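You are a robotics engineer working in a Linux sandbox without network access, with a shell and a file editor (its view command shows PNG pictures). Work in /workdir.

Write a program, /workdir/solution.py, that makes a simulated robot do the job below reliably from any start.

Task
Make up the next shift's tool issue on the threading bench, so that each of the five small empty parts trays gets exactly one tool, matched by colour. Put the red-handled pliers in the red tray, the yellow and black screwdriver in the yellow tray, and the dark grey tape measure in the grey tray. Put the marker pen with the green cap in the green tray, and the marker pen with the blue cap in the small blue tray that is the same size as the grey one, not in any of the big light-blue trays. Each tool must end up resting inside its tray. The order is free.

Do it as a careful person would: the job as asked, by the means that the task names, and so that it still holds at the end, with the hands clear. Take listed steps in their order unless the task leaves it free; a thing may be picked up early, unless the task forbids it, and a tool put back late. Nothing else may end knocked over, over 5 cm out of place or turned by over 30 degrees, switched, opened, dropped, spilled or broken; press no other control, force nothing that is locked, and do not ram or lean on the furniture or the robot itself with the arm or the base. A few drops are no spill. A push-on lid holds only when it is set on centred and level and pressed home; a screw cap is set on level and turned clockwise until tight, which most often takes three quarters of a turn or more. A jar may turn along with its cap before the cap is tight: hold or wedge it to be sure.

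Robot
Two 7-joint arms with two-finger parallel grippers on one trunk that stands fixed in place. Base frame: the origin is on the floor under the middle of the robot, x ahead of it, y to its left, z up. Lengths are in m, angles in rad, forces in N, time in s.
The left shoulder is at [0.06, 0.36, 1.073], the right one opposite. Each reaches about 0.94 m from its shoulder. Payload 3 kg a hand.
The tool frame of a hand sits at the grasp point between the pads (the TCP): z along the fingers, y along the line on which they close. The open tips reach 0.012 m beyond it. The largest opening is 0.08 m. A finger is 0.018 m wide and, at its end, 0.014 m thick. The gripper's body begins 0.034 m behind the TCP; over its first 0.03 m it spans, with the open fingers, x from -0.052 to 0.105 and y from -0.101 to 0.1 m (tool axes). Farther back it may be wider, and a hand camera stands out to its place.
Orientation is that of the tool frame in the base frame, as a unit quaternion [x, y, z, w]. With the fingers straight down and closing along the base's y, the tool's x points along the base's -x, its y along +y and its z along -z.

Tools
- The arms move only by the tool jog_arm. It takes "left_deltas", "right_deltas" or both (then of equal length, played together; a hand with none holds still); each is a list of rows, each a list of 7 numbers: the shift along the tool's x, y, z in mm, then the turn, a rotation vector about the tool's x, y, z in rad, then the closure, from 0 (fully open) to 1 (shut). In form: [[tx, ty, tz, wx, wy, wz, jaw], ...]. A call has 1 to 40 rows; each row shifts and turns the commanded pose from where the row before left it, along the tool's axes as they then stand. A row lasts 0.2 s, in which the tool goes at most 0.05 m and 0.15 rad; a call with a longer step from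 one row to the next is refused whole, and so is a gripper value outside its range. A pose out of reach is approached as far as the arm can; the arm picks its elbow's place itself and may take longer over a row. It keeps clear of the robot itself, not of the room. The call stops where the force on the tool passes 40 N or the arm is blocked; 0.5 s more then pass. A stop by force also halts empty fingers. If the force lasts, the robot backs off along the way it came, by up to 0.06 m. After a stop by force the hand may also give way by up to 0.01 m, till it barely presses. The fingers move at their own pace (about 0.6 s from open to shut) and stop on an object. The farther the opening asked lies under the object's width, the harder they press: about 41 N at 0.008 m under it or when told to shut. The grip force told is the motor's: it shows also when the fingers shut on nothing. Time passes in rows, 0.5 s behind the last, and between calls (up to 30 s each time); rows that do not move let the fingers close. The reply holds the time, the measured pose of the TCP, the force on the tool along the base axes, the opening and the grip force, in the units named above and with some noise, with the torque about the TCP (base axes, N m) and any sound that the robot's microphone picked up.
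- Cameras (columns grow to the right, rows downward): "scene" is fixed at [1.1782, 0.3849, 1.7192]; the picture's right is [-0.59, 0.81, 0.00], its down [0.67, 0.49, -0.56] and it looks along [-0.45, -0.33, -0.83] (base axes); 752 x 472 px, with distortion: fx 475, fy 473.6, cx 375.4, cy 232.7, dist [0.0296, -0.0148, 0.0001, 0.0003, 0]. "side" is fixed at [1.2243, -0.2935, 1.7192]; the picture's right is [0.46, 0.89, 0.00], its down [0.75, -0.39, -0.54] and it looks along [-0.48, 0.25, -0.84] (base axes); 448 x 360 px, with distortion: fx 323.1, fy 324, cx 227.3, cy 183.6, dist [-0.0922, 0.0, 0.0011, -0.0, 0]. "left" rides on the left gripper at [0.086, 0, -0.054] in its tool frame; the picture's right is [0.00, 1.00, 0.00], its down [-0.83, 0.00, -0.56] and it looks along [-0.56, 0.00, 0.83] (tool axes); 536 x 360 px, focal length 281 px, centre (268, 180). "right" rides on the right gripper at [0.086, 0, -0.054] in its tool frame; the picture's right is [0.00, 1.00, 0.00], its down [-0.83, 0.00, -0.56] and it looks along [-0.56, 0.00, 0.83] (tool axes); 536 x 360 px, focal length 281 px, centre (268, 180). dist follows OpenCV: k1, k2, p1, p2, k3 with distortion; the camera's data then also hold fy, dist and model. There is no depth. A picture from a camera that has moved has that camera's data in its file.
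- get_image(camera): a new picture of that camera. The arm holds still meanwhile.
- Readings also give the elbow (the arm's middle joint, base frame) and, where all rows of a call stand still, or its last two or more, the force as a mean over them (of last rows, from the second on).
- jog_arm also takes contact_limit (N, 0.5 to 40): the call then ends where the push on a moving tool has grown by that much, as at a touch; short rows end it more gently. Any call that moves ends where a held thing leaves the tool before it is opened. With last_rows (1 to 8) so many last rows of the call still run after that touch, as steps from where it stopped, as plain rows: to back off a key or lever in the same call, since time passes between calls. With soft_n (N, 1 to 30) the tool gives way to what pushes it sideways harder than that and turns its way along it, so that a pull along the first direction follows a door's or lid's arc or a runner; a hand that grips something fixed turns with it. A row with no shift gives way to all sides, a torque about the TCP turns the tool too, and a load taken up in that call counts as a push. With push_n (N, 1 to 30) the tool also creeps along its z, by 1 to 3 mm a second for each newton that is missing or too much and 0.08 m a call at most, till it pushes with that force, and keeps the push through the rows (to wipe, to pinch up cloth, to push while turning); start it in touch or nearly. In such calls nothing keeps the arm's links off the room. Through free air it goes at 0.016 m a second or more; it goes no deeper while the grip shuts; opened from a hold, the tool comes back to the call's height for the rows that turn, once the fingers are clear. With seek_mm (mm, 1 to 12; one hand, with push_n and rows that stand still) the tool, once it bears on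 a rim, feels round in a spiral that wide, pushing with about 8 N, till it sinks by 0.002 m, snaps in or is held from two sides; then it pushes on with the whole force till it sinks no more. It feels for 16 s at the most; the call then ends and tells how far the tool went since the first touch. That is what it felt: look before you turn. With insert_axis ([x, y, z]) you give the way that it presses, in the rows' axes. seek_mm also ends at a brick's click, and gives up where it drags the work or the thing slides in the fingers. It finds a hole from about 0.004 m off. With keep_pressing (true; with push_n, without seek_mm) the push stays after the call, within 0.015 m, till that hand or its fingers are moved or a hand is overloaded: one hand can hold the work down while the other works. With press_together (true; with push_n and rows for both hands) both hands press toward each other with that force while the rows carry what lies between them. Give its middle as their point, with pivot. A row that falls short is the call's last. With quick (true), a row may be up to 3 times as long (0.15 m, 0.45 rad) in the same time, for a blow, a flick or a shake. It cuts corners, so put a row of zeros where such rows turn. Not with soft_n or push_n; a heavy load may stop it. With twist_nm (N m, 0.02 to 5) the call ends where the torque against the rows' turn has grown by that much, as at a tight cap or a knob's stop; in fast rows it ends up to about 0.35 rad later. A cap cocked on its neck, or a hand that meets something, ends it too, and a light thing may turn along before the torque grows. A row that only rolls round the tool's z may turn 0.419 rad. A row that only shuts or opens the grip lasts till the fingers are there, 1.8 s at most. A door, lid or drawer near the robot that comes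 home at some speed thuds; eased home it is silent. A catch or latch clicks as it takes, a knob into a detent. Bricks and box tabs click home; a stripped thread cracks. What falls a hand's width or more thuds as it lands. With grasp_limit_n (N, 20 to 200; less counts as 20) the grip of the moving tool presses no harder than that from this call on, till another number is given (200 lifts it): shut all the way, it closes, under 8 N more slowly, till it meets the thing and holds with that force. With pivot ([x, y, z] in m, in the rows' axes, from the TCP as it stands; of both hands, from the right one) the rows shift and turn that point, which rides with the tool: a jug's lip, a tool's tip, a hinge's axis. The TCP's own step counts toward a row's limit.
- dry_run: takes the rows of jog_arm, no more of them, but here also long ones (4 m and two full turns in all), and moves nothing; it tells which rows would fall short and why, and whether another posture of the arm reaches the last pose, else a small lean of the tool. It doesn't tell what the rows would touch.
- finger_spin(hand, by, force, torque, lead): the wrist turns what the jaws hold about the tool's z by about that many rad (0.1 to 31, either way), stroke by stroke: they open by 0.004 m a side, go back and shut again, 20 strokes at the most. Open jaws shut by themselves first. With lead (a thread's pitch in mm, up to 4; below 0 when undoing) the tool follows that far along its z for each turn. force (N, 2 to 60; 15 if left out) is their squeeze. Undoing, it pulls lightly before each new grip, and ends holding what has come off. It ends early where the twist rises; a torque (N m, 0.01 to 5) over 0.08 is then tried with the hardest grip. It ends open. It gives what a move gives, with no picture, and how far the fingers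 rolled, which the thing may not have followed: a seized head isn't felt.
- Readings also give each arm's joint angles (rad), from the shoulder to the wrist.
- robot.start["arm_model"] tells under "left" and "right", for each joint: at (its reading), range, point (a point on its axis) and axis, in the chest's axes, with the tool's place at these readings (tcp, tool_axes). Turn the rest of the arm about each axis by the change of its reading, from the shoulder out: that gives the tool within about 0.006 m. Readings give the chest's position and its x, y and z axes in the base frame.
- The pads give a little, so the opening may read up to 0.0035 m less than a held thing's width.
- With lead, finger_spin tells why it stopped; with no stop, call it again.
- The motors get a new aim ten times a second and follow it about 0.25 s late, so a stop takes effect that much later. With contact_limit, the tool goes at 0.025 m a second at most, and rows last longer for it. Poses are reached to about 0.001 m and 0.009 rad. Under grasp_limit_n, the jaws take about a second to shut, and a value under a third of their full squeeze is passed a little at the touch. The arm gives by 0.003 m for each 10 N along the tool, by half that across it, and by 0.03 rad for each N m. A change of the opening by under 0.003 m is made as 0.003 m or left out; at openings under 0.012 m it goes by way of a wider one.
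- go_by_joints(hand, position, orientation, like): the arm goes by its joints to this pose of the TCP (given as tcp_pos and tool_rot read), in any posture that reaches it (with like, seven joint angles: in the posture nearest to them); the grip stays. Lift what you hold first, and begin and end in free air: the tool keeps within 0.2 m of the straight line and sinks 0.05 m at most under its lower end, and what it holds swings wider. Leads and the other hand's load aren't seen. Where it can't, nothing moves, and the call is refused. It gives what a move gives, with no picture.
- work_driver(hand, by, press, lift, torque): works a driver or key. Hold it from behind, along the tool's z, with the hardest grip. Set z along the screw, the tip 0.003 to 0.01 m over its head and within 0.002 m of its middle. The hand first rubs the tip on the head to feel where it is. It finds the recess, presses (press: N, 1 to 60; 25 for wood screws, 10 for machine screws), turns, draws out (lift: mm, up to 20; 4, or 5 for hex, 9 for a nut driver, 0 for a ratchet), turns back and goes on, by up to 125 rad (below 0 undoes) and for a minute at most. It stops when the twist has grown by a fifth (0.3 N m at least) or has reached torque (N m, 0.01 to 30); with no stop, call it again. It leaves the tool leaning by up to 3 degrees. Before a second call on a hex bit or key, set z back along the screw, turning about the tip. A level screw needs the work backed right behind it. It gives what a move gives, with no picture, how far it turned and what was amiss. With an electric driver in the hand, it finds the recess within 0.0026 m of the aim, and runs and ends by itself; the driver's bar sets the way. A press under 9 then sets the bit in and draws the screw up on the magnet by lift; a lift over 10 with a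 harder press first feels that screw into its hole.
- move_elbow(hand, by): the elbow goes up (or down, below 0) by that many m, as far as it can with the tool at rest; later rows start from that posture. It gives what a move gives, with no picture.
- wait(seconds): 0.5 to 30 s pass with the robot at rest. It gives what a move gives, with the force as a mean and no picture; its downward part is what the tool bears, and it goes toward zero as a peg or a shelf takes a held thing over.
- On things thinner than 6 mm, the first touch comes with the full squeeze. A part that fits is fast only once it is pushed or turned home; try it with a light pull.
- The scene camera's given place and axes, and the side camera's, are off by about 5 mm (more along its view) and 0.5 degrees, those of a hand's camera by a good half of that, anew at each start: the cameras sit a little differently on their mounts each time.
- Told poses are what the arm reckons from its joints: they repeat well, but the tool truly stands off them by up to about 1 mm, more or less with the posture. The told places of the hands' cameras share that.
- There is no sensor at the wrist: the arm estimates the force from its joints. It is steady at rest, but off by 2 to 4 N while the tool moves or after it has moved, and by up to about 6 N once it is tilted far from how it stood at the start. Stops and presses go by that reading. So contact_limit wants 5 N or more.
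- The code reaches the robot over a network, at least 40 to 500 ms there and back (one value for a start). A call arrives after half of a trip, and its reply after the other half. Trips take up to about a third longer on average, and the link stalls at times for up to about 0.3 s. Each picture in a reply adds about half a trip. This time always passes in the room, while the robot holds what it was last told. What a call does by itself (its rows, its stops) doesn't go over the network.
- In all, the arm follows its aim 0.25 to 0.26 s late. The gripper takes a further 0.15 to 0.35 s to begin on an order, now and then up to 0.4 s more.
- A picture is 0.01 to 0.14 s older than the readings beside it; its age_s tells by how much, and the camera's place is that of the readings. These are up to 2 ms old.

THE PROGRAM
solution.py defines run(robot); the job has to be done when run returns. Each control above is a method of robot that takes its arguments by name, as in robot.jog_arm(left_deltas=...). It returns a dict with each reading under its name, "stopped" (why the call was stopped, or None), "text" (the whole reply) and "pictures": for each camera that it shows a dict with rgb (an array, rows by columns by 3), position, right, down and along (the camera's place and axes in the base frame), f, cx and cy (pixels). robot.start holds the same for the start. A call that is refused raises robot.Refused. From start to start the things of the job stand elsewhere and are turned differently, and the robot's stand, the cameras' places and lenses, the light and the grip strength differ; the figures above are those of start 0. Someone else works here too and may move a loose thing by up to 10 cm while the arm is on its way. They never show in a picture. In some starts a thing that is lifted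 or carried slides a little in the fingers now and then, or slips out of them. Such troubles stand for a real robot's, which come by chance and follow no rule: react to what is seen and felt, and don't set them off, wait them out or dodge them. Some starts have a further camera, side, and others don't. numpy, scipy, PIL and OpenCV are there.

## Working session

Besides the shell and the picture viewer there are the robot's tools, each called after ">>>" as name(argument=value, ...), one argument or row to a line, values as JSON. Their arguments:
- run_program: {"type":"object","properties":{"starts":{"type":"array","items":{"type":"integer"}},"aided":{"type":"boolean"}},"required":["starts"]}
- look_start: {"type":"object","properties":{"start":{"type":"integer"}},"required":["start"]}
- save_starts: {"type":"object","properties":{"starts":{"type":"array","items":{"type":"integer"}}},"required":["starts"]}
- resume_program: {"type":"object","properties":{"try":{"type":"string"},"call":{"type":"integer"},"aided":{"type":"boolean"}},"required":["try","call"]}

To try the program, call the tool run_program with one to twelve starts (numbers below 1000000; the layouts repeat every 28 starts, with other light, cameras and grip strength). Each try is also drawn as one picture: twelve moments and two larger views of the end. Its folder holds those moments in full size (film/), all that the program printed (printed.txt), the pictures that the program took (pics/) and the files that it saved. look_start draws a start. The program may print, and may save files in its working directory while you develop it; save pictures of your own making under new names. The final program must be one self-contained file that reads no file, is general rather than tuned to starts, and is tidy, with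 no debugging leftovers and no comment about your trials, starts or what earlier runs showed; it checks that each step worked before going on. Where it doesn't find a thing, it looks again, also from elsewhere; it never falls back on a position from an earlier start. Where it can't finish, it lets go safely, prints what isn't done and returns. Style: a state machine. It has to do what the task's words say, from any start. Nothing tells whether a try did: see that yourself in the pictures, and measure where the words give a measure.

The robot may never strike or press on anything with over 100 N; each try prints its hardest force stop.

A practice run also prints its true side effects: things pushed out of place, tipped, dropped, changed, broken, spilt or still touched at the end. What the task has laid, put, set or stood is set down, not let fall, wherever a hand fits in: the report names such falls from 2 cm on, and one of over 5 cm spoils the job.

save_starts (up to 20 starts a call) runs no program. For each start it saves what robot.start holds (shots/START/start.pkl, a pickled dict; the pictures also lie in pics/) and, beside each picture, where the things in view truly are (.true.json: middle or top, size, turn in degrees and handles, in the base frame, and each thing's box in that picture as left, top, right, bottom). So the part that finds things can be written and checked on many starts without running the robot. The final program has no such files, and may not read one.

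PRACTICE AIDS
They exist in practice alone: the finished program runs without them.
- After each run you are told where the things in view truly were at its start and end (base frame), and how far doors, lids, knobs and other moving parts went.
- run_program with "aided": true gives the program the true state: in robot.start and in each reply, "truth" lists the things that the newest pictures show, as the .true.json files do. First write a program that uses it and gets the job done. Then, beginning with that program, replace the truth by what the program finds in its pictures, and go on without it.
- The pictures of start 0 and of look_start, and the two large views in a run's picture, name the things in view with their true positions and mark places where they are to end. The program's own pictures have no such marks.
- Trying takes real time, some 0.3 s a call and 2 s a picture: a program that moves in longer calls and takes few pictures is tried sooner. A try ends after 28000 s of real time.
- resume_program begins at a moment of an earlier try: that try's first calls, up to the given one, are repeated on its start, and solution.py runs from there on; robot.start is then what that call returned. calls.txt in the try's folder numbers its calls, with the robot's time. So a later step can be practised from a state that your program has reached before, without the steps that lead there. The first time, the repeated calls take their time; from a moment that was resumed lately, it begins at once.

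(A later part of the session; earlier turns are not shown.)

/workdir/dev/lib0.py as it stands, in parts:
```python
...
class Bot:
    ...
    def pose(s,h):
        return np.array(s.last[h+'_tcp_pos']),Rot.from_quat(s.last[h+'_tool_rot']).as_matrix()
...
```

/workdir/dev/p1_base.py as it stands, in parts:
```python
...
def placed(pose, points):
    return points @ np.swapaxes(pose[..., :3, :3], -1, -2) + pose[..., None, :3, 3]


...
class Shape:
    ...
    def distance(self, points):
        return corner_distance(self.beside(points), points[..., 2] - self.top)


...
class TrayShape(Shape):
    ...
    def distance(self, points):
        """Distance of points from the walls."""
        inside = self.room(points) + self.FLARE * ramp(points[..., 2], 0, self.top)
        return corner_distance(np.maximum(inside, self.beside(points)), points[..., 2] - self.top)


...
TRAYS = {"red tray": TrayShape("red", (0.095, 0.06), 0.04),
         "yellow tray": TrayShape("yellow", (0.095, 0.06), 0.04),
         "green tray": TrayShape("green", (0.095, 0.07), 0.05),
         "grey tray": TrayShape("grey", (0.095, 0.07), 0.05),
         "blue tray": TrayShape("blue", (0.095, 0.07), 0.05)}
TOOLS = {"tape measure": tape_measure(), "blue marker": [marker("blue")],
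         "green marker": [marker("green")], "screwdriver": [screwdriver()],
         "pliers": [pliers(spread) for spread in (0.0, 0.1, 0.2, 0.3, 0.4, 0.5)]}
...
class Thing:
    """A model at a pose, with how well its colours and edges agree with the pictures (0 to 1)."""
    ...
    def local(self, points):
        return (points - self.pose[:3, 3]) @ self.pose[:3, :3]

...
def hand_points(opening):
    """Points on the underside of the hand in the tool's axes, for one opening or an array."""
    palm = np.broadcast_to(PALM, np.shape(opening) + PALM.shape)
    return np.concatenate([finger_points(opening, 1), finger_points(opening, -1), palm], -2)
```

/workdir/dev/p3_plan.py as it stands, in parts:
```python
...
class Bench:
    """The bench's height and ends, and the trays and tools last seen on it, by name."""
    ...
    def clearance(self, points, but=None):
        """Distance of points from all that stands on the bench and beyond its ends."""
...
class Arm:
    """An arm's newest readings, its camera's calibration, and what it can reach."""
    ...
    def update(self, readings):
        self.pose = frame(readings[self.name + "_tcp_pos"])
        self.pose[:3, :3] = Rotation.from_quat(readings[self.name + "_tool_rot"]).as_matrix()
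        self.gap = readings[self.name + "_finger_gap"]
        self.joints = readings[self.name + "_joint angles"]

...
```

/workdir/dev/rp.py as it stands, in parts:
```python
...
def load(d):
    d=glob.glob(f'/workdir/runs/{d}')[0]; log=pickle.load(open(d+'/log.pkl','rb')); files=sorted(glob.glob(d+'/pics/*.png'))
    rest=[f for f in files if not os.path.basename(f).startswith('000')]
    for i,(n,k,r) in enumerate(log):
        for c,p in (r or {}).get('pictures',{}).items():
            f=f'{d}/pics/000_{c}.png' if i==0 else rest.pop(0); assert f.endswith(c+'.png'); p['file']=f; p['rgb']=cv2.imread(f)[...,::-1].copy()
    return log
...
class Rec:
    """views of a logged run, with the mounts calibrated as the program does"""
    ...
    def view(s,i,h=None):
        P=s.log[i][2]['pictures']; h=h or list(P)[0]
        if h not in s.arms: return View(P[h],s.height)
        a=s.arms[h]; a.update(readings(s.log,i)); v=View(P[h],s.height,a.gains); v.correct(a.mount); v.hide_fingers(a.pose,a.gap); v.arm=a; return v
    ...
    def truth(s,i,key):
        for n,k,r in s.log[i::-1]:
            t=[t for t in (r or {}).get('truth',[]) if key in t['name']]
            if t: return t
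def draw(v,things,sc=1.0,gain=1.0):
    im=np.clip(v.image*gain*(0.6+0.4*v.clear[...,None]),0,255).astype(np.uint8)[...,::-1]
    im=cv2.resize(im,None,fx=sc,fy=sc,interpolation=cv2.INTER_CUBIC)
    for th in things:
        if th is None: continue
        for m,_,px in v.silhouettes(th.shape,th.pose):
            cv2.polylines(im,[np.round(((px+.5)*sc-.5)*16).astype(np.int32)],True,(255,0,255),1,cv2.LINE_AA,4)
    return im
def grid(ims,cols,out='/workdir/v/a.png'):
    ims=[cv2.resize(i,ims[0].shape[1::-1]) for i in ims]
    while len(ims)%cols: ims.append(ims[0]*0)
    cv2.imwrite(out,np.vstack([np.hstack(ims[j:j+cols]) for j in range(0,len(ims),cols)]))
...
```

>>> run_program(
  starts=[115,5,100,101,102,103,104,105,106,107,108,109],
  aided=true,
)

```text
start 115: the program ran to its end; ended at 317 s after 136 calls; force stops 0; side effects: none; picture: runs/014_start115/film.png
truly, at the start (base frame, m): pliers middle [0.806, -0.445, 0.758], turned -153.0 degrees; parts tray middle [0.88, -0.31, 0.77], turned 0.0 degrees; cross screwdriver middle [0.756, 0.039, 0.761], turned -90.0 degrees; parts tray middle [0.88, -0.16, 0.77], turned 0.0 degrees; marker pen middle [0.71, 0.115, 0.759], turned 81.0 degrees; parts tray middle [0.88, 0.0, 0.775], turned 0.0 degrees; tape measure middle [0.633, 0.222, 0.783], turned 118.0 degrees; parts tray middle [0.88, 0.16, 0.775], turned 0.0 degrees; marker pen middle [0.718, 0.278, 0.759], turned -104.0 degrees; parts tray middle [0.932, 0.359, 0.775], turned 77.0 degrees
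truly, at the end (base frame, m): pliers middle [0.879, -0.303, 0.762], turned 180.0 degrees; parts tray middle [0.88, -0.31, 0.77], turned 0.0 degrees; cross screwdriver middle [0.868, -0.156, 0.765], turned -148.0 degrees; parts tray middle [0.88, -0.16, 0.77], turned 0.0 degrees; marker pen middle [0.875, -0.008, 0.763], turned 11.0 degrees; parts tray middle [0.88, 0.0, 0.775], turned 0.0 degrees; tape measure middle [0.845, 0.163, 0.787], turned 180.0 degrees; parts tray middle [0.88, 0.16, 0.775], turned 0.0 degrees; marker pen middle [0.932, 0.355, 0.764], turned 61.0 degrees; parts tray middle [0.932, 0.359, 0.775], turned 77.0 degrees
Done: each tool rests in its tray.
ca | TA ok | BL ap gr | PL ok | BL ok | GR ok | SC ok | fi 317s real 576s

start 5: the program ran to its end; ended at 457 s after 204 calls; force stops 0; side effects: none; picture: runs/014_start5/film.png
truly, at the start (base frame, m): pliers middle [0.652, -0.506, 0.758], turned -69.0 degrees; parts tray middle [0.85, -0.375, 0.77], turned -140.0 degrees; cross screwdriver middle [0.676, -0.116, 0.761], turned -144.0 degrees; parts tray middle [0.88, -0.11, 0.77], turned 0.0 degrees; marker pen middle [0.648, 0.086, 0.759], turned 61.0 degrees; parts tray middle [0.88, 0.05, 0.775], turned 0.0 degrees; tape measure middle [0.752, 0.398, 0.783], turned -95.0 degrees; parts tray middle [0.88, 0.21, 0.775], turned 0.0 degrees; marker pen middle [0.857, 0.489, 0.759], turned 175.0 degrees; parts tray middle [0.88, 0.37, 0.775], turned 0.0 degrees
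truly, at the end (base frame, m): pliers middle [0.864, -0.378, 0.777], turned 40.0 degrees; parts tray middle [0.85, -0.375, 0.77], turned -140.0 degrees; cross screwdriver middle [0.884, -0.12, 0.765], turned -9.0 degrees; parts tray middle [0.88, -0.11, 0.77], turned 0.0 degrees; marker pen middle [0.87, 0.068, 0.763], turned 0.0 degrees; parts tray middle [0.88, 0.05, 0.775], turned 0.0 degrees; tape measure middle [0.856, 0.215, 0.787], turned 0.0 degrees; parts tray middle [0.88, 0.21, 0.775], turned 0.0 degrees; marker pen middle [0.849, 0.46, 0.759], turned 173.0 degrees; parts tray middle [0.88, 0.37, 0.775], turned 0.0 degrees; insulating sleeve middle [0.813, -0.7, 0.823], turned -151.0 degrees; insulating sleeve middle [0.868, -0.696, 0.823], turned 115.0 degrees
Not done: the blue marker was not seen resting in the blue tray.
Not done: the pliers was not seen resting in the red tray.
ca | TA ok | BL ap gr ca re | GR ok | SC ap gr ca re | PL ap gr ca al fi ca al lo ca al lo re | SC ok | fi 456s real 1008s

start 100: the program ran to its end; ended at 253 s after 120 calls; force stops 0; side effects: none; picture: runs/014_start100/film.png
truly, at the start (base frame, m): pliers middle [0.769, -0.497, 0.758], turned 138.0 degrees; parts tray middle [0.88, -0.31, 0.77], turned 0.0 degrees; cross screwdriver middle [0.641, -0.282, 0.761], turned -89.0 degrees; parts tray middle [0.88, -0.16, 0.77], turned 0.0 degrees; marker pen middle [0.642, -0.1, 0.759], turned 104.0 degrees; parts tray middle [0.88, 0.0, 0.775], turned 0.0 degrees; tape measure middle [0.651, 0.156, 0.783], turned -75.0 degrees; parts tray middle [0.88, 0.16, 0.775], turned 0.0 degrees; marker pen middle [0.749, 0.336, 0.759], turned 80.0 degrees; parts tray middle [0.88, 0.32, 0.775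], turned 0.0 degrees
truly, at the end (base frame, m): pliers middle [0.879, -0.303, 0.762], turned 180.0 degrees; parts tray middle [0.88, -0.31, 0.77], turned 0.0 degrees; cross screwdriver middle [0.91, -0.17, 0.765], turned -8.0 degrees; parts tray middle [0.908, -0.159, 0.77], turned -3.0 degrees; marker pen middle [0.873, -0.015, 0.763], turned 4.0 degrees; parts tray middle [0.88, 0.0, 0.775], turned 0.0 degrees; tape measure middle [0.842, 0.168, 0.787], turned -2.0 degrees; parts tray middle [0.88, 0.16, 0.775], turned 0.0 degrees; marker pen middle [0.876, 0.331, 0.763], turned 22.0 degrees; parts tray middle [0.88, 0.32, 0.775], turned 0.0 degrees
Done: each tool rests in its tray.
ca | TA ok | BL ok | GR ok | SC ok | PL ok | fi 252s real 457s

start 101: the program ran to its end; ended at 426 s after 188 calls; force stops 0; side effects: tape measure on the floor; picture: runs/014_start101/film.png
truly, at the start (base frame, m): pliers middle [0.778, -0.409, 0.758], turned 3.0 degrees; parts tray middle [0.88, -0.26, 0.77], turned 0.0 degrees; cross screwdriver middle [0.697, -0.153, 0.761], turned -45.0 degrees; parts tray middle [0.937, -0.104, 0.77], turned -173.0 degrees; marker pen middle [0.742, 0.049, 0.759], turned -79.0 degrees; parts tray middle [0.88, 0.05, 0.775], turned 0.0 degrees; tape measure middle [0.637, 0.068, 0.783], turned -75.0 degrees; parts tray middle [0.88, 0.21, 0.775], turned 0.0 degrees; marker pen middle [0.771, 0.567, 0.759], turned -109.0 degrees; parts tray middle [0.919, 0.418, 0.775], turned -108.0 degrees
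truly, at the end (base frame, m): pliers middle [0.887, -0.27, 0.777], turned -1.0 degrees; parts tray middle [0.88, -0.26, 0.77], turned 0.0 degrees; cross screwdriver middle [0.934, -0.107, 0.765], turned 15.0 degrees; parts tray middle [0.937, -0.104, 0.77], turned -173.0 degrees; marker pen middle [0.899, 0.043, 0.763], turned -20.0 degrees; parts tray middle [0.909, 0.042, 0.775], turned 0.0 degrees; tape measure middle [0.39, 0.13, 0.02], turned -6.0 degrees; parts tray middle [0.88, 0.21, 0.775], turned 0.0 degrees; marker pen middle [0.904, 0.416, 0.762], turned -114.0 degrees; parts tray middle [0.919, 0.418, 0.775], turned -108.0 degrees; insulating sleeve middle [0.868, -0.696, 0.823], turned 115.0 degrees
Not done: the tape measure was not seen resting in the grey tray.
Not done: the pliers was not seen resting in the red tray.
ca | TA ap gr ca re | BL ok | SC ok | GR ap gr ca al fi ca al lo re | PL ap gr ca al fi ca al lo re | fi 426s real 876s

start 102: the program ran to its end; ended at 272 s after 136 calls; force stops 0; side effects: none; picture: runs/014_start102/film.png
truly, at the start (base frame, m): pliers middle [0.792, -0.497, 0.758], turned -179.0 degrees; parts tray middle [0.9, -0.299, 0.77], turned -138.0 degrees; cross screwdriver middle [0.679, -0.123, 0.761], turned 7.0 degrees; parts tray middle [0.88, -0.11, 0.77], turned 0.0 degrees; marker pen middle [0.736, 0.015, 0.759], turned 90.0 degrees; parts tray middle [0.88, 0.05, 0.775], turned 0.0 degrees; tape measure middle [0.71, 0.247, 0.783], turned -103.0 degrees; parts tray middle [0.88, 0.21, 0.775], turned 0.0 degrees; marker pen middle [0.672, 0.366, 0.759], turned -121.0 degrees; parts tray middle [0.839, 0.482, 0.775], turned -69.0 degrees
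truly, at the end (base frame, m): pliers middle [0.896, -0.295, 0.762], turned -137.0 degrees; parts tray middle [0.9, -0.299, 0.77], turned -137.0 degrees; cross screwdriver middle [0.883, -0.126, 0.765], turned -10.0 degrees; parts tray middle [0.88, -0.11, 0.77], turned 0.0 degrees; marker pen middle [0.868, 0.07, 0.763], turned -4.0 degrees; parts tray middle [0.88, 0.05, 0.775], turned 0.0 degrees; tape measure middle [0.841, 0.221, 0.787], turned 1.0 degrees; parts tray middle [0.88, 0.21, 0.775], turned 0.0 degrees; marker pen middle [0.824, 0.475, 0.763], turned 111.0 degrees; parts tray middle [0.839, 0.482, 0.775], turned -69.0 degrees; insulating sleeve middle [0.813, -0.7, 0.823], turned -151.0 degrees; insulating sleeve middle [0.868, -0.696, 0.823], turned 115.0 degrees
Done: each tool rests in its tray.
ca | TA ok | BL ok | GR ok | SC ok | PL ap gr ca ca re | PL ok | fi 272s real 482s

start 103: the program ran to its end; ended at 288 s after 132 calls; force stops 0; side effects: none; picture: runs/014_start103/film.png
truly, at the start (base frame, m): pliers middle [0.709, -0.483, 0.758], turned 100.0 degrees; parts tray middle [0.933, -0.422, 0.77], turned -4.0 degrees; cross screwdriver middle [0.653, -0.223, 0.761], turned -111.0 degrees; parts tray middle [0.88, -0.21, 0.77], turned 0.0 degrees; marker pen middle [0.67, 0.005, 0.759], turned -101.0 degrees; parts tray middle [0.88, -0.05, 0.775], turned 0.0 degrees; tape measure middle [0.747, 0.093, 0.783], turned -101.0 degrees; parts tray middle [0.88, 0.11, 0.775], turned 0.0 degrees; marker pen middle [0.859, 0.435, 0.759], turned 31.0 degrees; parts tray middle [0.88, 0.27, 0.775], turned 0.0 degrees
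truly, at the end (base frame, m): pliers middle [0.932, -0.416, 0.762], turned 176.0 degrees; parts tray middle [0.933, -0.422, 0.77], turned -4.0 degrees; cross screwdriver middle [0.884, -0.224, 0.765], turned -17.0 degrees; parts tray middle [0.88, -0.21, 0.77], turned 0.0 degrees; marker pen middle [0.867, -0.061, 0.763], turned -174.0 degrees; parts tray middle [0.88, -0.05, 0.775], turned 0.0 degrees; tape measure middle [0.846, 0.12, 0.787], turned -1.0 degrees; parts tray middle [0.88, 0.11, 0.775], turned 0.0 degrees; marker pen middle [0.872, 0.286, 0.762], turned 21.0 degrees; parts tray middle [0.88, 0.27, 0.775], turned 0.0 degrees
Done: each tool rests in its tray.
ca | TA ok | BL ap gr | GR ok | SC ok | BL ok | PL ok | fi 287s real 548s

start 104: the program ran to its end; ended at 262 s after 131 calls; force stops 0; side effects: none; picture: runs/014_start104/film.png
truly, at the start (base frame, m): pliers middle [0.722, -0.477, 0.758], turned -13.0 degrees; parts tray middle [0.737, -0.314, 0.77], turned 43.0 degrees; cross screwdriver middle [0.709, -0.118, 0.761], turned -48.0 degrees; parts tray middle [0.88, -0.11, 0.77], turned 0.0 degrees; marker pen middle [0.659, 0.029, 0.759], turned 85.0 degrees; parts tray middle [0.88, 0.05, 0.775], turned 0.0 degrees; tape measure middle [0.709, 0.192, 0.783], turned 154.0 degrees; parts tray middle [0.88, 0.21, 0.775], turned 0.0 degrees; marker pen middle [0.731, 0.565, 0.759], turned -21.0 degrees; parts tray middle [0.904, 0.413, 0.775], turned -158.0 degrees
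truly, at the end (base frame, m): pliers middle [0.743, -0.319, 0.762], turned 42.0 degrees; parts tray middle [0.737, -0.314, 0.77], turned 43.0 degrees; cross screwdriver middle [0.885, -0.128, 0.765], turned -13.0 degrees; parts tray middle [0.88, -0.11, 0.77], turned 0.0 degrees; marker pen middle [0.869, 0.067, 0.763], turned -2.0 degrees; parts tray middle [0.88, 0.05, 0.775], turned 0.0 degrees; tape measure middle [0.844, 0.214, 0.787], turned -180.0 degrees; parts tray middle [0.88, 0.21, 0.775], turned 0.0 degrees; marker pen middle [0.908, 0.42, 0.763], turned 8.0 degrees; parts tray middle [0.904, 0.413, 0.775], turned -158.0 degrees; insulating sleeve middle [0.813, -0.7, 0.823], turned -151.0 degrees; insulating sleeve middle [0.868, -0.696, 0.823], turned 115.0 degrees
Done: each tool rests in its tray.
ca | TA ok | BL ap gr | GR ok | SC ok | PL ok | BL ok | fi 262s real 509s

start 105: the program ran to its end; ended at 312 s after 150 calls; force stops 0; side effects: none; picture: runs/014_start105/film.png
truly, at the start (base frame, m): pliers middle [0.717, -0.551, 0.758], turned 83.0 degrees; parts tray middle [0.825, -0.342, 0.77], turned -19.0 degrees; cross screwdriver middle [0.64, -0.278, 0.761], turned 74.0 degrees; parts tray middle [0.88, -0.16, 0.77], turned 0.0 degrees; marker pen middle [0.751, -0.115, 0.759], turned 84.0 degrees; parts tray middle [0.835, 0.068, 0.775], turned 175.0 degrees; tape measure middle [0.634, 0.188, 0.783], turned 74.0 degrees; parts tray middle [0.87, 0.233, 0.775], turned 2.0 degrees; marker pen middle [0.697, 0.505, 0.759], turned 87.0 degrees; parts tray middle [0.912, 0.413, 0.775], turned 164.0 degrees
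truly, at the end (base frame, m): pliers middle [0.822, -0.349, 0.762], turned -19.0 degrees; parts tray middle [0.825, -0.342, 0.77], turned -19.0 degrees; cross screwdriver middle [0.884, -0.151, 0.765], turned 13.0 degrees; parts tray middle [0.88, -0.16, 0.77], turned 0.0 degrees; marker pen middle [0.819, 0.068, 0.763], turned -160.0 degrees; parts tray middle [0.835, 0.068, 0.775], turned 175.0 degrees; tape measure middle [0.843, 0.232, 0.787], turned -178.0 degrees; parts tray middle [0.87, 0.233, 0.775], turned 2.0 degrees; marker pen middle [0.929, 0.419, 0.763], turned 17.0 degrees; parts tray middle [0.912, 0.413, 0.775], turned 164.0 degrees
Done: each tool rests in its tray.
ca | TA ok | BL ok | SC ok | GR ok | PL ok | BL ap | BL ok | fi 312s real 566s

start 106: the program ran to its end; ended at 244 s after 120 calls; force stops 0; side effects: none; picture: runs/014_start106/film.png
truly, at the start (base frame, m): pliers middle [0.801, -0.589, 0.758], turned 50.0 degrees; parts tray middle [0.813, -0.378, 0.77], turned 15.0 degrees; cross screwdriver middle [0.657, -0.114, 0.761], turned 75.0 degrees; parts tray middle [0.826, -0.206, 0.77], turned 1.0 degrees; marker pen middle [0.735, -0.035, 0.759], turned -79.0 degrees; parts tray middle [0.88, -0.05, 0.775], turned 0.0 degrees; tape measure middle [0.708, 0.093, 0.783], turned 92.0 degrees; parts tray middle [0.88, 0.11, 0.775], turned 0.0 degrees; marker pen middle [0.719, 0.443, 0.759], turned -65.0 degrees; parts tray middle [0.895, 0.312, 0.775], turned -85.0 degrees
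truly, at the end (base frame, m): pliers middle [0.816, -0.386, 0.762], turned 14.0 degrees; parts tray middle [0.814, -0.378, 0.77], turned 15.0 degrees; cross screwdriver middle [0.824, -0.194, 0.765], turned 20.0 degrees; parts tray middle [0.826, -0.206, 0.77], turned 1.0 degrees; marker pen middle [0.868, -0.071, 0.763], turned 2.0 degrees; parts tray middle [0.88, -0.05, 0.775], turned 0.0 degrees; tape measure middle [0.849, 0.114, 0.787], turned 177.0 degrees; parts tray middle [0.88, 0.11, 0.775], turned 0.0 degrees; marker pen middle [0.874, 0.31, 0.762], turned -82.0 degrees; parts tray middle [0.895, 0.312, 0.775], turned -85.0 degrees
Done: each tool rests in its tray.
ca | TA ok | BL ok | SC ok | PL ok | GR ok | fi 244s real 439s

start 107: the program ran to its end; ended at 325 s after 131 calls; force stops 0; side effects: none; picture: runs/014_start107/film.png
truly, at the start (base frame, m): pliers middle [0.676, -0.324, 0.758], turned -119.0 degrees; parts tray middle [0.865, -0.374, 0.77], turned -144.0 degrees; cross screwdriver middle [0.671, -0.189, 0.761], turned 170.0 degrees; parts tray middle [0.88, -0.11, 0.77], turned 0.0 degrees; marker pen middle [0.634, -0.056, 0.759], turned 102.0 degrees; parts tray middle [0.88, 0.05, 0.775], turned 0.0 degrees; tape measure middle [0.657, 0.113, 0.783], turned -90.0 degrees; parts tray middle [0.862, 0.214, 0.775], turned 173.0 degrees; marker pen middle [0.666, 0.586, 0.759], turned -150.0 degrees; parts tray middle [0.855, 0.485, 0.775], turned 93.0 degrees
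truly, at the end (base frame, m): pliers middle [0.86, -0.368, 0.762], turned -143.0 degrees; parts tray middle [0.865, -0.374, 0.77], turned -144.0 degrees; cross screwdriver middle [0.879, -0.097, 0.765], turned 19.0 degrees; parts tray middle [0.88, -0.11, 0.77], turned 0.0 degrees; marker pen middle [0.867, 0.05, 0.763], turned 153.0 degrees; parts tray middle [0.88, 0.05, 0.775], turned 0.0 degrees; tape measure middle [0.829, 0.22, 0.787], turned -6.0 degrees; parts tray middle [0.862, 0.214, 0.775], turned 173.0 degrees; marker pen middle [0.852, 0.476, 0.763], turned 62.0 degrees; parts tray middle [0.855, 0.485, 0.775], turned 93.0 degrees; insulating sleeve middle [0.813, -0.7, 0.823], turned -151.0 degrees; insulating sleeve middle [0.868, -0.696, 0.823], turned 115.0 degrees
Done: each tool rests in its tray.
ca | TA ok | BL ok | GR ok | SC ok | PL ok | BL ap | fi 325s real 557s

start 108: the program ran to its end; ended at 407 s after 175 calls; force stops 0; side effects: line pliers was dropped, not set down; pliers was let fall 6 cm into its place; picture: runs/014_start108/film.png
truly, at the start (base frame, m): pliers middle [0.74, -0.364, 0.758], turned -123.0 degrees; parts tray middle [0.938, -0.389, 0.77], turned -84.0 degrees; cross screwdriver middle [0.69, -0.04, 0.761], turned 128.0 degrees; parts tray middle [0.858, -0.156, 0.77], turned 1.0 degrees; marker pen middle [0.724, 0.184, 0.759], turned 101.0 degrees; parts tray middle [0.88, 0.0, 0.775], turned 0.0 degrees; tape measure middle [0.645, 0.193, 0.783], turned -122.0 degrees; parts tray middle [0.88, 0.16, 0.775], turned 0.0 degrees; marker pen middle [0.637, 0.409, 0.759], turned -109.0 degrees; parts tray middle [0.832, 0.418, 0.775], turned -99.0 degrees
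truly, at the end (base frame, m): pliers middle [0.909, -0.407, 0.799], turned 122.0 degrees; parts tray middle [0.95, -0.391, 0.77], turned -85.0 degrees; cross screwdriver middle [0.857, -0.172, 0.765], turned -18.0 degrees; parts tray middle [0.858, -0.156, 0.77], turned 1.0 degrees; marker pen middle [0.869, 0.009, 0.762], turned 157.0 degrees; parts tray middle [0.88, 0.0, 0.775], turned 0.0 degrees; tape measure middle [0.841, 0.17, 0.787], turned 1.0 degrees; parts tray middle [0.88, 0.16, 0.775], turned 0.0 degrees; marker pen middle [0.821, 0.421, 0.763], turned 63.0 degrees; parts tray middle [0.832, 0.418, 0.775], turned -99.0 degrees
Not done: the pliers was not seen resting in the red tray.
ca | TA ok | BL ok | GR ok | SC ok | PL ap gr ca re | PL ap gr ca al lo ca al lo ca al lo ca al lo ca al lo ca al lo ca di ca re | fi 406s real 866s

start 109: the program ran to its end; ended at 298 s after 132 calls; force stops 0; side effects: none; picture: runs/014_start109/film.png
truly, at the start (base frame, m): pliers middle [0.785, -0.474, 0.758], turned 85.0 degrees; parts tray middle [0.916, -0.365, 0.77], turned -96.0 degrees; cross screwdriver middle [0.654, -0.265, 0.761], turned 54.0 degrees; parts tray middle [0.88, -0.16, 0.77], turned 0.0 degrees; marker pen middle [0.699, -0.088, 0.759], turned -79.0 degrees; parts tray middle [0.88, 0.0, 0.775], turned 0.0 degrees; tape measure middle [0.626, -0.001, 0.783], turned -99.0 degrees; parts tray middle [0.88, 0.16, 0.775], turned 0.0 degrees; marker pen middle [0.663, 0.406, 0.759], turned 42.0 degrees; parts tray middle [0.867, 0.353, 0.775], turned -160.0 degrees
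truly, at the end (base frame, m): pliers middle [0.917, -0.375, 0.762], turned -72.0 degrees; parts tray middle [0.916, -0.365, 0.77], turned -96.0 degrees; cross screwdriver middle [0.877, -0.146, 0.765], turned 20.0 degrees; parts tray middle [0.88, -0.16, 0.77], turned 0.0 degrees; marker pen middle [0.87, -0.011, 0.763], turned -173.0 degrees; parts tray middle [0.88, 0.0, 0.775], turned 0.0 degrees; tape measure middle [0.84, 0.172, 0.787], turned -1.0 degrees; parts tray middle [0.88, 0.16, 0.775], turned 0.0 degrees; marker pen middle [0.861, 0.354, 0.763], turned -10.0 degrees; parts tray middle [0.867, 0.353, 0.775], turned -160.0 degrees
Done: each tool rests in its tray.
ca | TA ok | BL ap gr | SC ok | GR ok | BL ok | PL ok | fi 298s real 549s
```

```bash
cd /workdir/runs && for s in 5 101 108; do echo == $s; grep -v 'SURVEY>CH' 014_start$s/trace.txt | cut -c1-150 | grep -v 'RELEASE>SURVEY' | awk '/CHOOSE>APP/{p=($0~/pliers/)||(S==5&&$0~/blue|screw/)||(S==101&&$0~/tape|green/)} p' S=$s; done; grep -h STOP 014*/trace.txt | cut -c1-90
```

```text
== 5
[38 66s] CHOOSE>APPROACH blue marker left cost 5.6 spot None at 0.055 lean 14/9 open 0.039
[40 79s] APPROACH>GRASP 0.857,0.488,175 0.93/1.00 d [1.3 0.7 0.1]
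[45 90s] GRASP>CARRY gap 0.0190 F 35.3 off [-0.1  0.2 -0.8]
STOP 46 stopped in row 9 (left hand): the held thing left the tool; the commanded pose is now the measured one
[46 92s] CARRY>RELEASE gap 0.0000
[99 196s] CHOOSE>APPROACH screwdriver right cost 2.8 spot None at -0.050 lean 10/10 open 0.046
[101 213s] APPROACH>GRASP 0.677,-0.115,-144 0.65/1.00 d [-0.  -0.7 -0.9]
[106 224s] GRASP>CARRY gap 0.0224 F 34.9 off [ 0.  -0.3  0.6]
STOP 107 stopped in row 4 (right hand): the held thing left the tool; the commanded pose is now the measured one
[107 226s] CARRY>RELEASE gap 0.0000
[128 258s] CHOOSE>APPROACH pliers right cost 5.2 spot None at 0.008 lean 10/10 open 0.074
[130 274s] APPROACH>GRASP 0.659,-0.505,-69 0.71/1.00 d [0.3 0.7 0.2]
[135 286s] GRASP>CARRY gap 0.0476 F 35.0 off [ 0.2  0.1 -0.7]
[136 292s] CARRY>ALIGN gap 0.0476
[137 292s] ALIGN>FIND_TRAY hold [-8.9  0.1  1.1  0.1 -2.6 -0.8] tray 0.849,-0.375,40 0.84/1.00 d [0. 0.] fall 6
[141 292s] FIND_TRAY>CARRY 
[142 296s] CARRY>ALIGN gap 0.0476
[143 296s] ALIGN>LOWER hold [-3.9  0.2  1.9 -0.  -1.9  0.4] tray 0.849,-0.375,40 0.96/1.00 d [-4.  7.] fall 7
[146 305s] LOWER>CARRY off [-0.   0.  11.8] touch
[147 307s] CARRY>ALIGN gap 0.0476
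[148 307s] ALIGN>LOWER hold [ 3.6  0.4 -1.9  0.9 -9.4  1.6] tray 0.850,-0.375,40 0.96/0.98 d [0.3 0. ] fall 13
[151 316s] LOWER>RELEASE off [0.9 0.7 7.2] touch
[172 358s] CHOOSE>APPROACH screwdriver right cost 2.7 spot None at -0.040 lean 11/12 open 0.045
[174 392s] APPROACH>GRASP 0.680,-0.113,-142 0.65/0.99 d [-0.2 -0.8 -0.6]
[179 403s] GRASP>CARRY gap 0.0224 F 34.4 off [-0.1 -0.7  0.6]
[180 411s] CARRY>ALIGN gap 0.0224
[181 411s] ALIGN>LOWER hold [-2.5 -0.4 -5.6  0.   6.4 -0.6] tray 0.880,-0.110,-0 0.92/1.00 d [-0.4  0.3] fall 3
[184 419s] LOWER>RELEASE off [-0.6  0.4 -0. ] 
[204 456s] CHOOSE>FINISH 
[204 456s] FINISH>DONE 
== 101
[18 23s] CHOOSE>APPROACH tape measure left cost 0.3 spot None at 0.002 lean 10/10 open 0.067
[20 35s] APPROACH>GRASP 0.634,0.070,105 0.68/0.93 d [ 1.4  0.8 -1.6]
[25 46s] GRASP>CARRY gap 0.0318 F 37.6 off [ 0.5 -0.3  0.1]
STOP 26 stopped in row 5 (left hand): the held thing left the tool; the commanded pose is now the measured one
[26 48s] CARRY>RELEASE gap 0.0000
[110 241s] CHOOSE>APPROACH green marker left cost 8.6 spot None at -0.042 lean 12/13 open 0.037
[112 259s] APPROACH>GRASP 0.741,0.050,-79 0.89/1.00 d [-0.5 -0.8 -0. ]
[117 270s] GRASP>CARRY gap 0.0154 F 38.2 off [-1.   0.2 -0.1]
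[118 275s] CARRY>ALIGN gap 0.0154
[119 275s] ALIGN>FIND_TRAY hold [-4.4 -0.   1.6 -0.3  0.6  0.7] tray 0.878,0.051,0 0.91/0.86 d [0. 0.] fall 11
[123 275s] FIND_TRAY>CARRY 
[124 281s] CARRY>ALIGN gap 0.0154
[125 281s] ALIGN>LOWER hold [-1.6 -0.2  0.2  0.2  0.4 -0.6] tray 0.906,0.041,-0 0.95/0.99 d [-4.8 -7.4] fall 16
[128 290s] LOWER>RELEASE off [ 0.3 -0.3  0.7] 
[149 328s] CHOOSE>APPROACH pliers right cost 5.9 spot None at -0.001 lean 13/17 open 0.076
[151 346s] APPROACH>GRASP 0.780,-0.400,4 0.67/1.00 d [ 0.3 -0.1  0.1]
[156 358s] GRASP>CARRY gap 0.0483 F 37.9 off [ 0.1 -0.2  0.4]
[157 362s] CARRY>ALIGN gap 0.0483
[158 362s] ALIGN>FIND_TRAY hold [-6.6 -0.1  0.9  0.1 -0.4  0. ] tray 0.881,-0.259,0 0.74/0.98 d [0. 0.] fall 7
[162 362s] FIND_TRAY>CARRY 
[163 368s] CARRY>ALIGN gap 0.0483
[164 368s] ALIGN>LOWER hold [-0.4  0.5  0.4  0.5 -0.3  0.1] tray 0.883,-0.262,-0 0.97/1.00 d [-2.8 -7.5] fall 9
[167 378s] LOWER>RELEASE off [-0.4 -0.5  7.6] touch
[188 426s] CHOOSE>FINISH 
[188 426s] FINISH>DONE 
== 108
[101 234s] CHOOSE>APPROACH pliers right cost 22.5 spot None at 0.015 lean 24/25 open 0.072
[103 245s] APPROACH>GRASP 0.745,-0.370,-124 0.66/0.99 d [ 0.5  0.  -0.4]
[108 256s] GRASP>CARRY gap 0.0469 F 30.1 off [-0.8 -0.4 -0.8]
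STOP 109 stopped in row 16 (right hand): the held thing left the tool; the commanded pose is now the measured one
[109 261s] CARRY>RELEASE gap 0.0000
[116 271s] CHOOSE>APPROACH pliers right cost 26.9 spot None at 0.001 lean 5/31 open 0.070
[118 283s] APPROACH>GRASP 0.773,-0.386,-167 0.68/1.00 d [ 0.2 -0.5  0.2]
[123 294s] GRASP>CARRY gap 0.0482 F 29.7 off [-0.3  0.1  0.1]
[124 300s] CARRY>ALIGN gap 0.0476
[125 300s] ALIGN>LOWER hold [-3.3 -0.4 -2.9 -0.  -2.9  0.3] tray 0.950,-0.391,95 0.95/1.00 d [0.5 0.5] fall 18
[128 309s] LOWER>CARRY off [ 0.3  0.7 13.2] touch
[129 311s] CARRY>ALIGN gap 0.0476
[130 311s] ALIGN>LOWER hold [-1.2  0.  -0.4  0.2 -0.1  0. ] tray 0.950,-0.392,95 0.95/1.00 d [-0.1 -0.2] fall 18
[133 319s] LOWER>CARRY off [ 0.7 -0.7 13.2] touch
[134 321s] CARRY>ALIGN gap 0.0476
[135 321s] ALIGN>LOWER hold [ 0.4  0.1 -0.4 -0.1 -0.8 -0. ] tray 0.950,-0.391,95 0.94/1.00 d [-0.2  0.3] fall 17
[138 330s] LOWER>CARRY off [ 0.   0.3 13.5] touch
[139 331s] CARRY>ALIGN gap 0.0476
[140 331s] ALIGN>LOWER hold [ 0.  -0.2 -0.1 -0.4 -0.4 -0. ] tray 0.950,-0.391,95 0.95/0.98 d [-0.  -0.1] fall 21
[143 340s] LOWER>CARRY off [-0.6  0.5  9.5] touch
[144 342s] CARRY>ALIGN gap 0.0476
[145 342s] ALIGN>LOWER hold [ 0.2 -0.3 -0.  -0.9 -0.4 -0.1] tray 0.950,-0.391,95 0.95/0.99 d [0.  0.1] fall 19
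[148 350s] LOWER>CARRY off [ 0.1 -0.3 12.5] touch
[149 352s] CARRY>ALIGN gap 0.0476
[150 352s] ALIGN>LOWER hold [-0.3  0.3 -0.1 -0.3 -0.1 -0. ] tray 0.950,-0.391,95 0.95/0.99 d [-0.3 -0. ] fall 18
[153 361s] LOWER>CARRY off [-0.   0.4 12.8] touch
[154 362s] CARRY>DIVERT gap 0.0469
[154 362s] DIVERT>CARRY 
STOP 155 stopped in row 9 (right hand): the held thing left the tool; the commanded pose is now the measured one
[155 365s] CARRY>RELEASE gap 0.0000
[175 406s] CHOOSE>FINISH 
[175 406s] FINISH>DONE 
STOP 26 stopped in row 5 (left hand): the held thing left the tool; the commanded pose is 
STOP 106 stopped in row 8 (right hand): the held thing left the tool; the commanded pose i
STOP 109 stopped in row 16 (right hand): the held thing left the tool; the commanded pose 
STOP 155 stopped in row 9 (right hand): the held thing left the tool; the commanded pose i
STOP 46 stopped in row 9 (left hand): the held thing left the tool; the commanded pose is 
STOP 107 stopped in row 4 (right hand): the held thing left the tool; the commanded pose i
```

View /workdir/runs/014_start101/film.png

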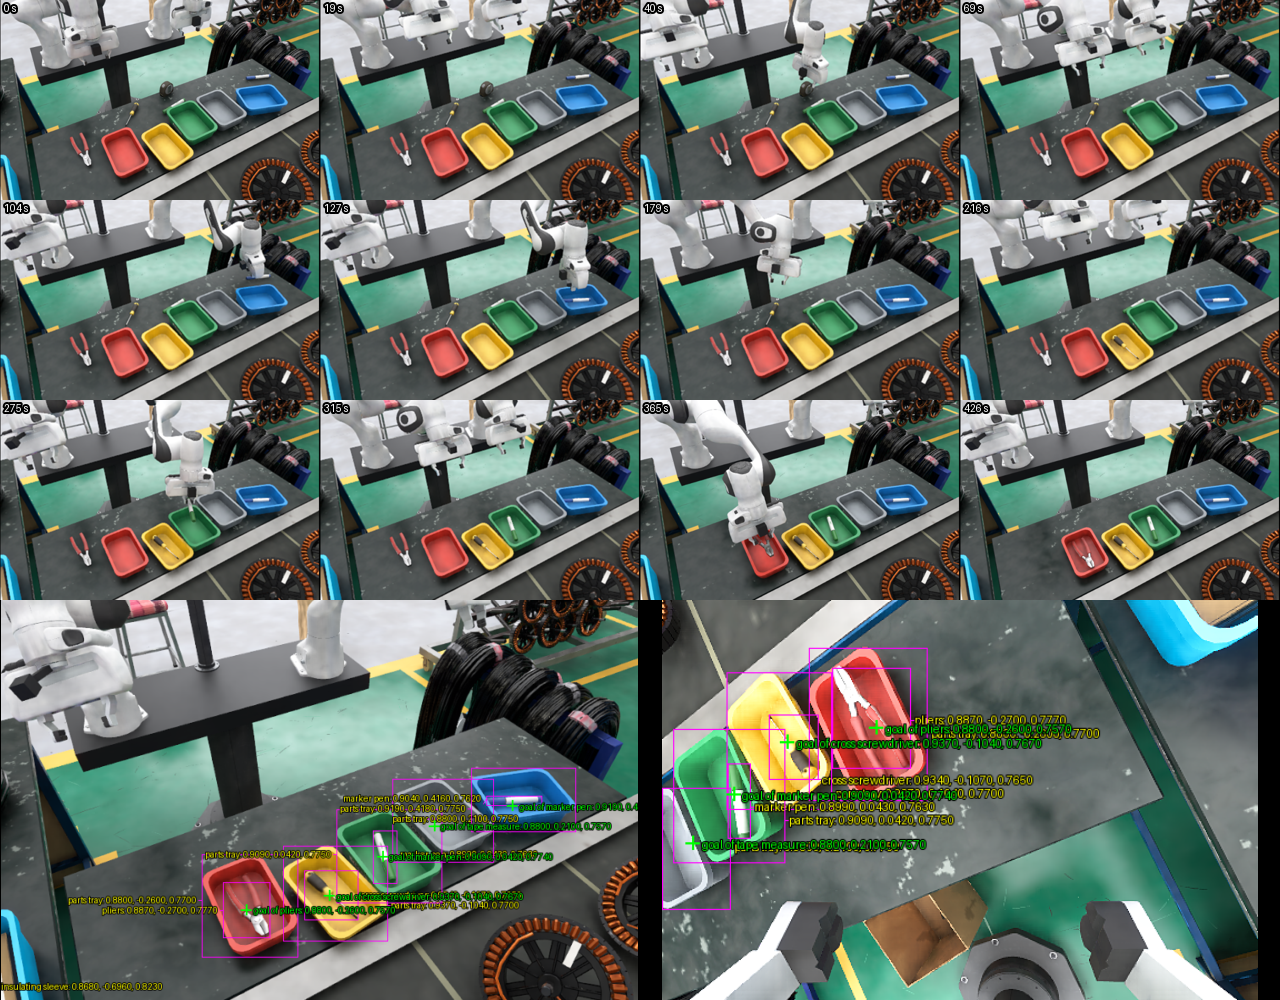

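```bash
cd /workdir/dev && cat > d3.py <<'E'
from rp import *
ims=[]
for d,calls in (('014_start108',(123,125,130)),('014_start101',(156,158,164)),('014_start5',(135,137,148))):
    R=Rec(d); st=pickle.load(open(f'../runs/{d}/states.pkl','rb'))
    for c in calls:
        s=[s for s in st if s[0]==c][0]; e=s[3]; v=R.view(c); a=R.arms[e['arm']]
        ims.append(draw(v,[Thing(TOOLS['pliers'][0],a.pose@np.linalg.inv(e['hold'])),Thing(TRAYS['red tray'],s[4]['red tray'][0])],1.0))
        t=R.truth(c,'pliers')[0]; print(d,c,t['centre'],t['yaw'],t['tilt'],t['foot_top_z'],t['size'], placed(a.pose@np.linalg.inv(e['hold']),np.array([[0,0,0.]])))
grid(ims,3)
E
python d3.py
```

```text
014_start108 123 [0.773, -0.378, 0.758] -167.0 1 [0.748, 0.767] [0.173, 0.04, 0.016] [[ 0.7726 -0.3862  0.7578]]
014_start108 125 [0.948, -0.397, 0.863] 96.0 34 [0.844, 0.882] [0.173, 0.04, 0.016] [[ 0.9424 -0.3971  0.8589]]
014_start108 130 [0.947, -0.393, 0.866] 95.0 37 [0.847, 0.885] [0.173, 0.04, 0.016] [[ 0.9426 -0.3938  0.8608]]
014_start101 156 [0.778, -0.408, 0.758] 3.0 1 [0.748, 0.767] [0.173, 0.04, 0.016] [[ 0.7805 -0.4004  0.7579]]
014_start101 158 [0.878, -0.265, 0.85] 0.0 4 [0.835, 0.865] [0.173, 0.04, 0.016] [[ 0.8743 -0.2575  0.8513]]
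014_start101 164 [0.89, -0.262, 0.853] 0.0 7 [0.835, 0.87] [0.173, 0.04, 0.016] [[ 0.8859 -0.2547  0.8539]]
014_start5 135 [0.652, -0.506, 0.758] -69.0 1 [0.748, 0.767] [0.173, 0.04, 0.016] [[ 0.6596 -0.5046  0.7577]]
014_start5 137 [0.853, -0.384, 0.849] 39.0 2 [0.838, 0.86] [0.173, 0.04, 0.016] [[ 0.8423 -0.3826  0.8508]]
014_start5 148 [0.864, -0.373, 0.849] 41.0 12 [0.822, 0.875] [0.173, 0.04, 0.016] [[ 0.8522 -0.3721  0.8503]]
```

View /workdir/v/a.png

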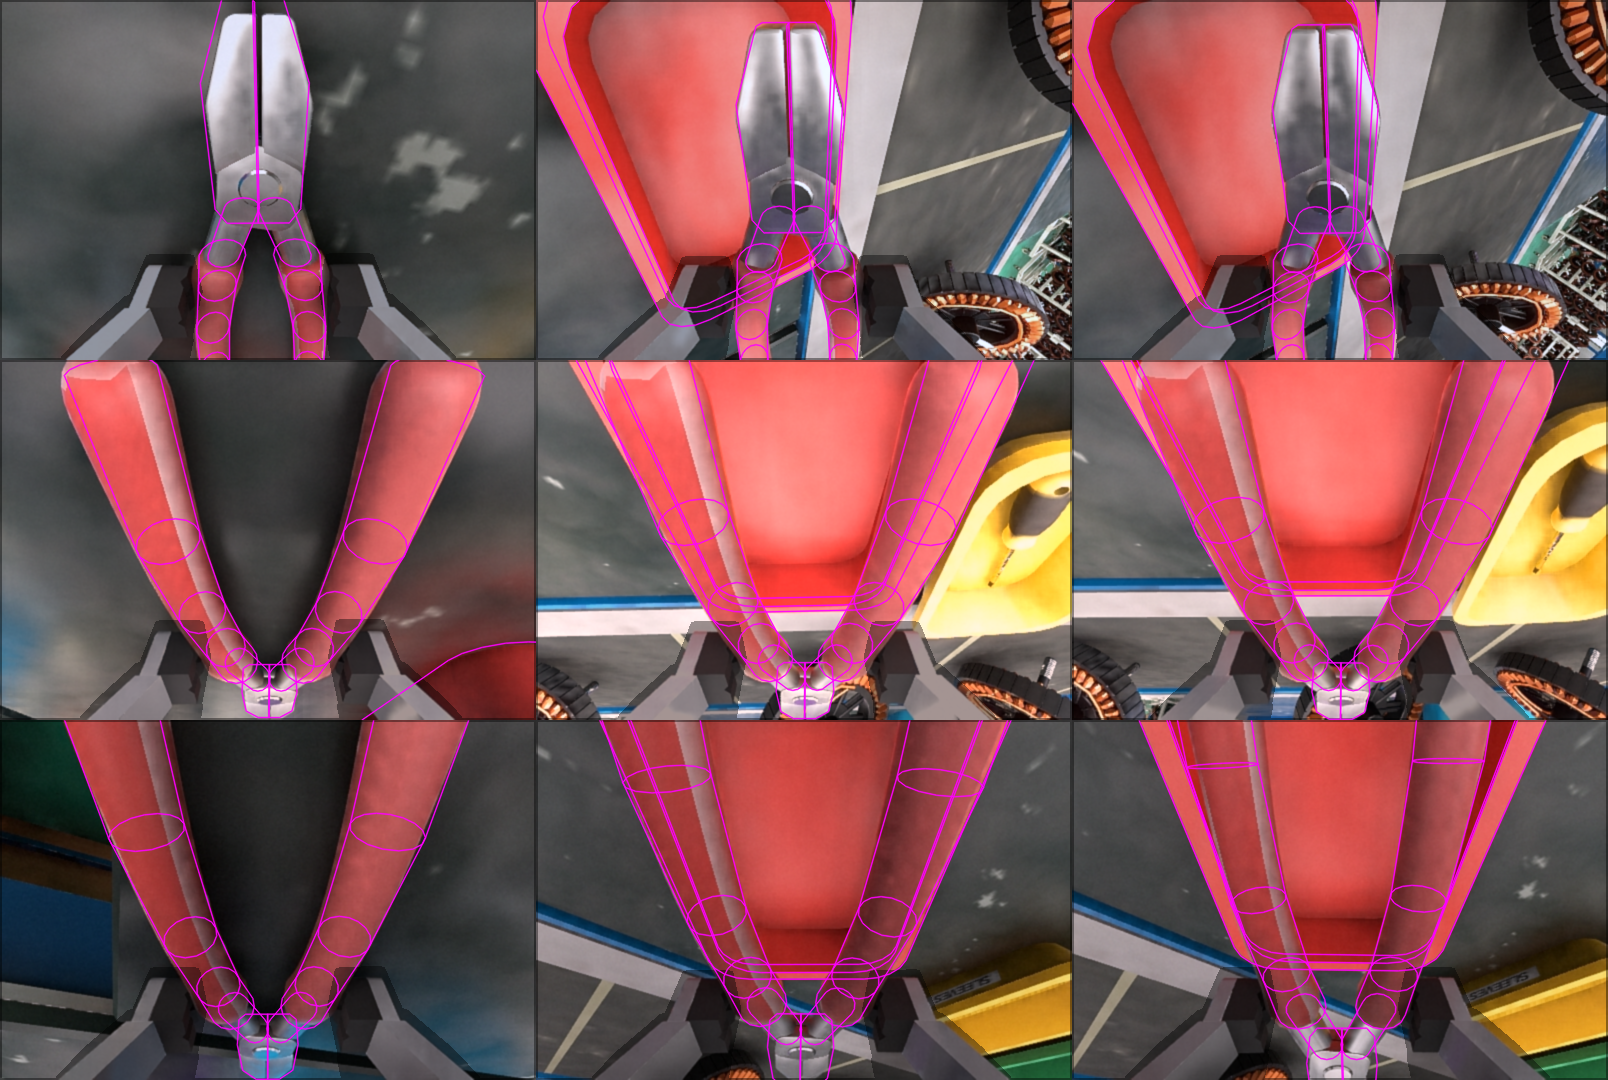

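```bash
cd /workdir/dev && cat > d3.py <<'E'
from rp import *
log=pickle.load(open('../runs/014_start108/log.pkl','rb')); st=pickle.load(open('../runs/014_start108/states.pkl','rb'))
for c in (126,127,128,129,132,133,137,138,142,143):
    n,k,r=log[c]; print(c,len(k['right_deltas']),r['right_tcp_pos'],r['right_wrist_force'],r['right_moment'],(r['stopped'] or '')[:100])
s=[s for s in st if s[0]==128][0]; e=s[3]; b=Bench(); b.trays={n:Thing(TRAYS[n],t[0]) for n,t in s[4].items()}; b.ends=(-.62,.63)
a=Arm('right',-1,log[0][2]); a.update(log[128][2]); print(a.pose, a.joints)
for P in (e['set_down'],a.pose):
    H=hand_points(.048); W=placed(P,H); c=b.clearance(W); i=np.argsort(c)[:3]; print(c[i],H[i],W[i], W[:,2].min())
    T=placed(P@np.linalg.inv(e['hold']),TOOLS['pliers'][0].points); t=b.trays['red tray']; L=t.local(T); print('tool',L.min(0),L.max(0),t.shape.distance(L).min())
E
python d3.py; ls ../runs/014_start108/film; grep -A3 'screwdriver' ../runs/014_start100/trace.txt | cut -c1-150; grep ALIGN ../runs/014_start100/trace.txt | cut -c1-140
```

```text
126 1 [0.9358, -0.3865, 0.8703] [0.1, 1.4, -2.9] [0.08, -0.27, 0.16] 
127 17 [0.9362, -0.3874, 0.8202] [0.6, 1.0, -1.3] [0.03, -0.16, -0.04] 
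128 11 [0.9356, -0.3864, 0.8034] [-0.8, 1.3, -1.5] [-0.02, -0.22, -0.06] stopped in row 9 (right hand): the force on the tool changed by as much as was asked; the commanded 
129 5 [0.935, -0.3879, 0.871] [1.1, 2.1, -2.1] [-0.17, -0.16, -0.1] 
132 17 [0.9353, -0.3869, 0.8201] [-1.0, 2.6, -1.3] [-0.13, -0.51, -0.1] 
133 10 [0.9359, -0.3873, 0.8034] [0.0, 2.2, -2.6] [0.02, -0.46, -0.08] stopped in row 8 (right hand): the force on the tool changed by as much as was asked; the commanded 
137 17 [0.9357, -0.3868, 0.819] [-0.1, 1.4, -1.7] [-0.08, -0.34, -0.01] 
138 10 [0.9351, -0.3862, 0.8033] [1.4, 1.2, -1.4] [-0.09, -0.08, -0.04] stopped in row 8 (right hand): the force on the tool changed by as much as was asked; the commanded 
142 16 [0.9336, -0.3858, 0.8244] [-0.2, 1.6, -2.3] [0.1, -0.34, 0.08] 
143 11 [0.9343, -0.3855, 0.8035] [0.3, 1.4, 0.0] [-0.13, -0.05, 0.02] stopped in row 11 (right hand): the force on the tool changed by as much as was asked; the commanded
[[-0.0927  0.8383  0.5372  0.9356]
 [ 0.9957  0.0808  0.0457 -0.3864]
 [-0.0051  0.5391 -0.8422  0.8034]
 [ 0.      0.      0.      1.    ]] [0.253, 1.407, -0.611, 0.792, 1.009, 0.564, 1.028]
[-0.0019 -0.0019 -0.0018] [[ 0.0095 -0.0445 -0.015 ]
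 [ 0.     -0.0445 -0.015 ]
 [-0.0095 -0.0445 -0.015 ]] [[ 0.8891 -0.3817  0.7787]
 [ 0.8899 -0.3911  0.7787]
 [ 0.8907 -0.4006  0.7787]] 0.7595390955393101
tool [-0.0865 -0.0159  0.0138] [0.0868 0.0331 0.0498] 0.002100993093057199
[0.0019 0.002  0.002 ] [[ 0.0095 -0.0445 -0.015 ]
 [ 0.     -0.0445 -0.015 ]
 [-0.0095 -0.0445 -0.015 ]] [[ 0.8894 -0.3812  0.792 ]
 [ 0.8902 -0.3907  0.792 ]
 [ 0.8911 -0.4001  0.7921]] 0.7727589734618372
tool [-0.086  -0.0166  0.0273] [0.0875 0.0324 0.0632] 0.0032282057227941904
00_0s.png
01_19s.png
02_49s.png
03_82s.png
04_101s.png
05_122s.png
06_155s.png
07_191s.png
08_227s.png
09_300s.png
10_358s.png
11_407s.png
[80 160s] CHOOSE>APPROACH screwdriver right cost 2.5 spot None at -0.051 lean 16/14 open 0.045
[82 171s] APPROACH>GRASP 0.640,-0.281,-89 0.64/1.00 d [-0.1 -0.8 -0. ]
[87 181s] GRASP>CARRY gap 0.0220 F 25.1 off [-0.6 -0.3 -0.6]
[88 186s] CARRY>ALIGN gap 0.0217
[26 42s] CARRY>ALIGN gap 0.0318
[27 42s] ALIGN>LOWER hold [-3.1  0.3 -4.2 -0.1  0.8  0. ] tray 0.881,0.161,0 0.58/1.00 d [-0.5  1. ] fall -0
[46 87s] CARRY>ALIGN gap 0.0157
[47 87s] ALIGN>LOWER hold [ 2.6  0.6 -0.   0.2  0.1  0.4] tray 0.882,0.321,0 0.88/1.00 d [1.  0.1] fall 3
[68 143s] CARRY>ALIGN gap 0.0161
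[69 143s] ALIGN>LOWER hold [ 0.2 -1.6  2.8 -0.4 -1.9 -1.4] tray 0.880,-0.000,-0 0.93/1.00 d [-1.2 -0.6] fall 7
[88 186s] CARRY>ALIGN gap 0.0217
[89 186s] ALIGN>LOWER hold [-2.4 -0.3 -4.1 -0.1  4.2  0. ] tray 0.907,-0.159,-3 0.94/1.00 d [-1.8 -0.2] fall 5
[108 231s] CARRY>ALIGN gap 0.0473
[109 231s] ALIGN>LOWER hold [-2.9 -0.6 -0.6 -0.3 -0.2  0.1] tray 0.880,-0.310,-0 0.90/1.00 d [-1.2  0.8] fall 4
```

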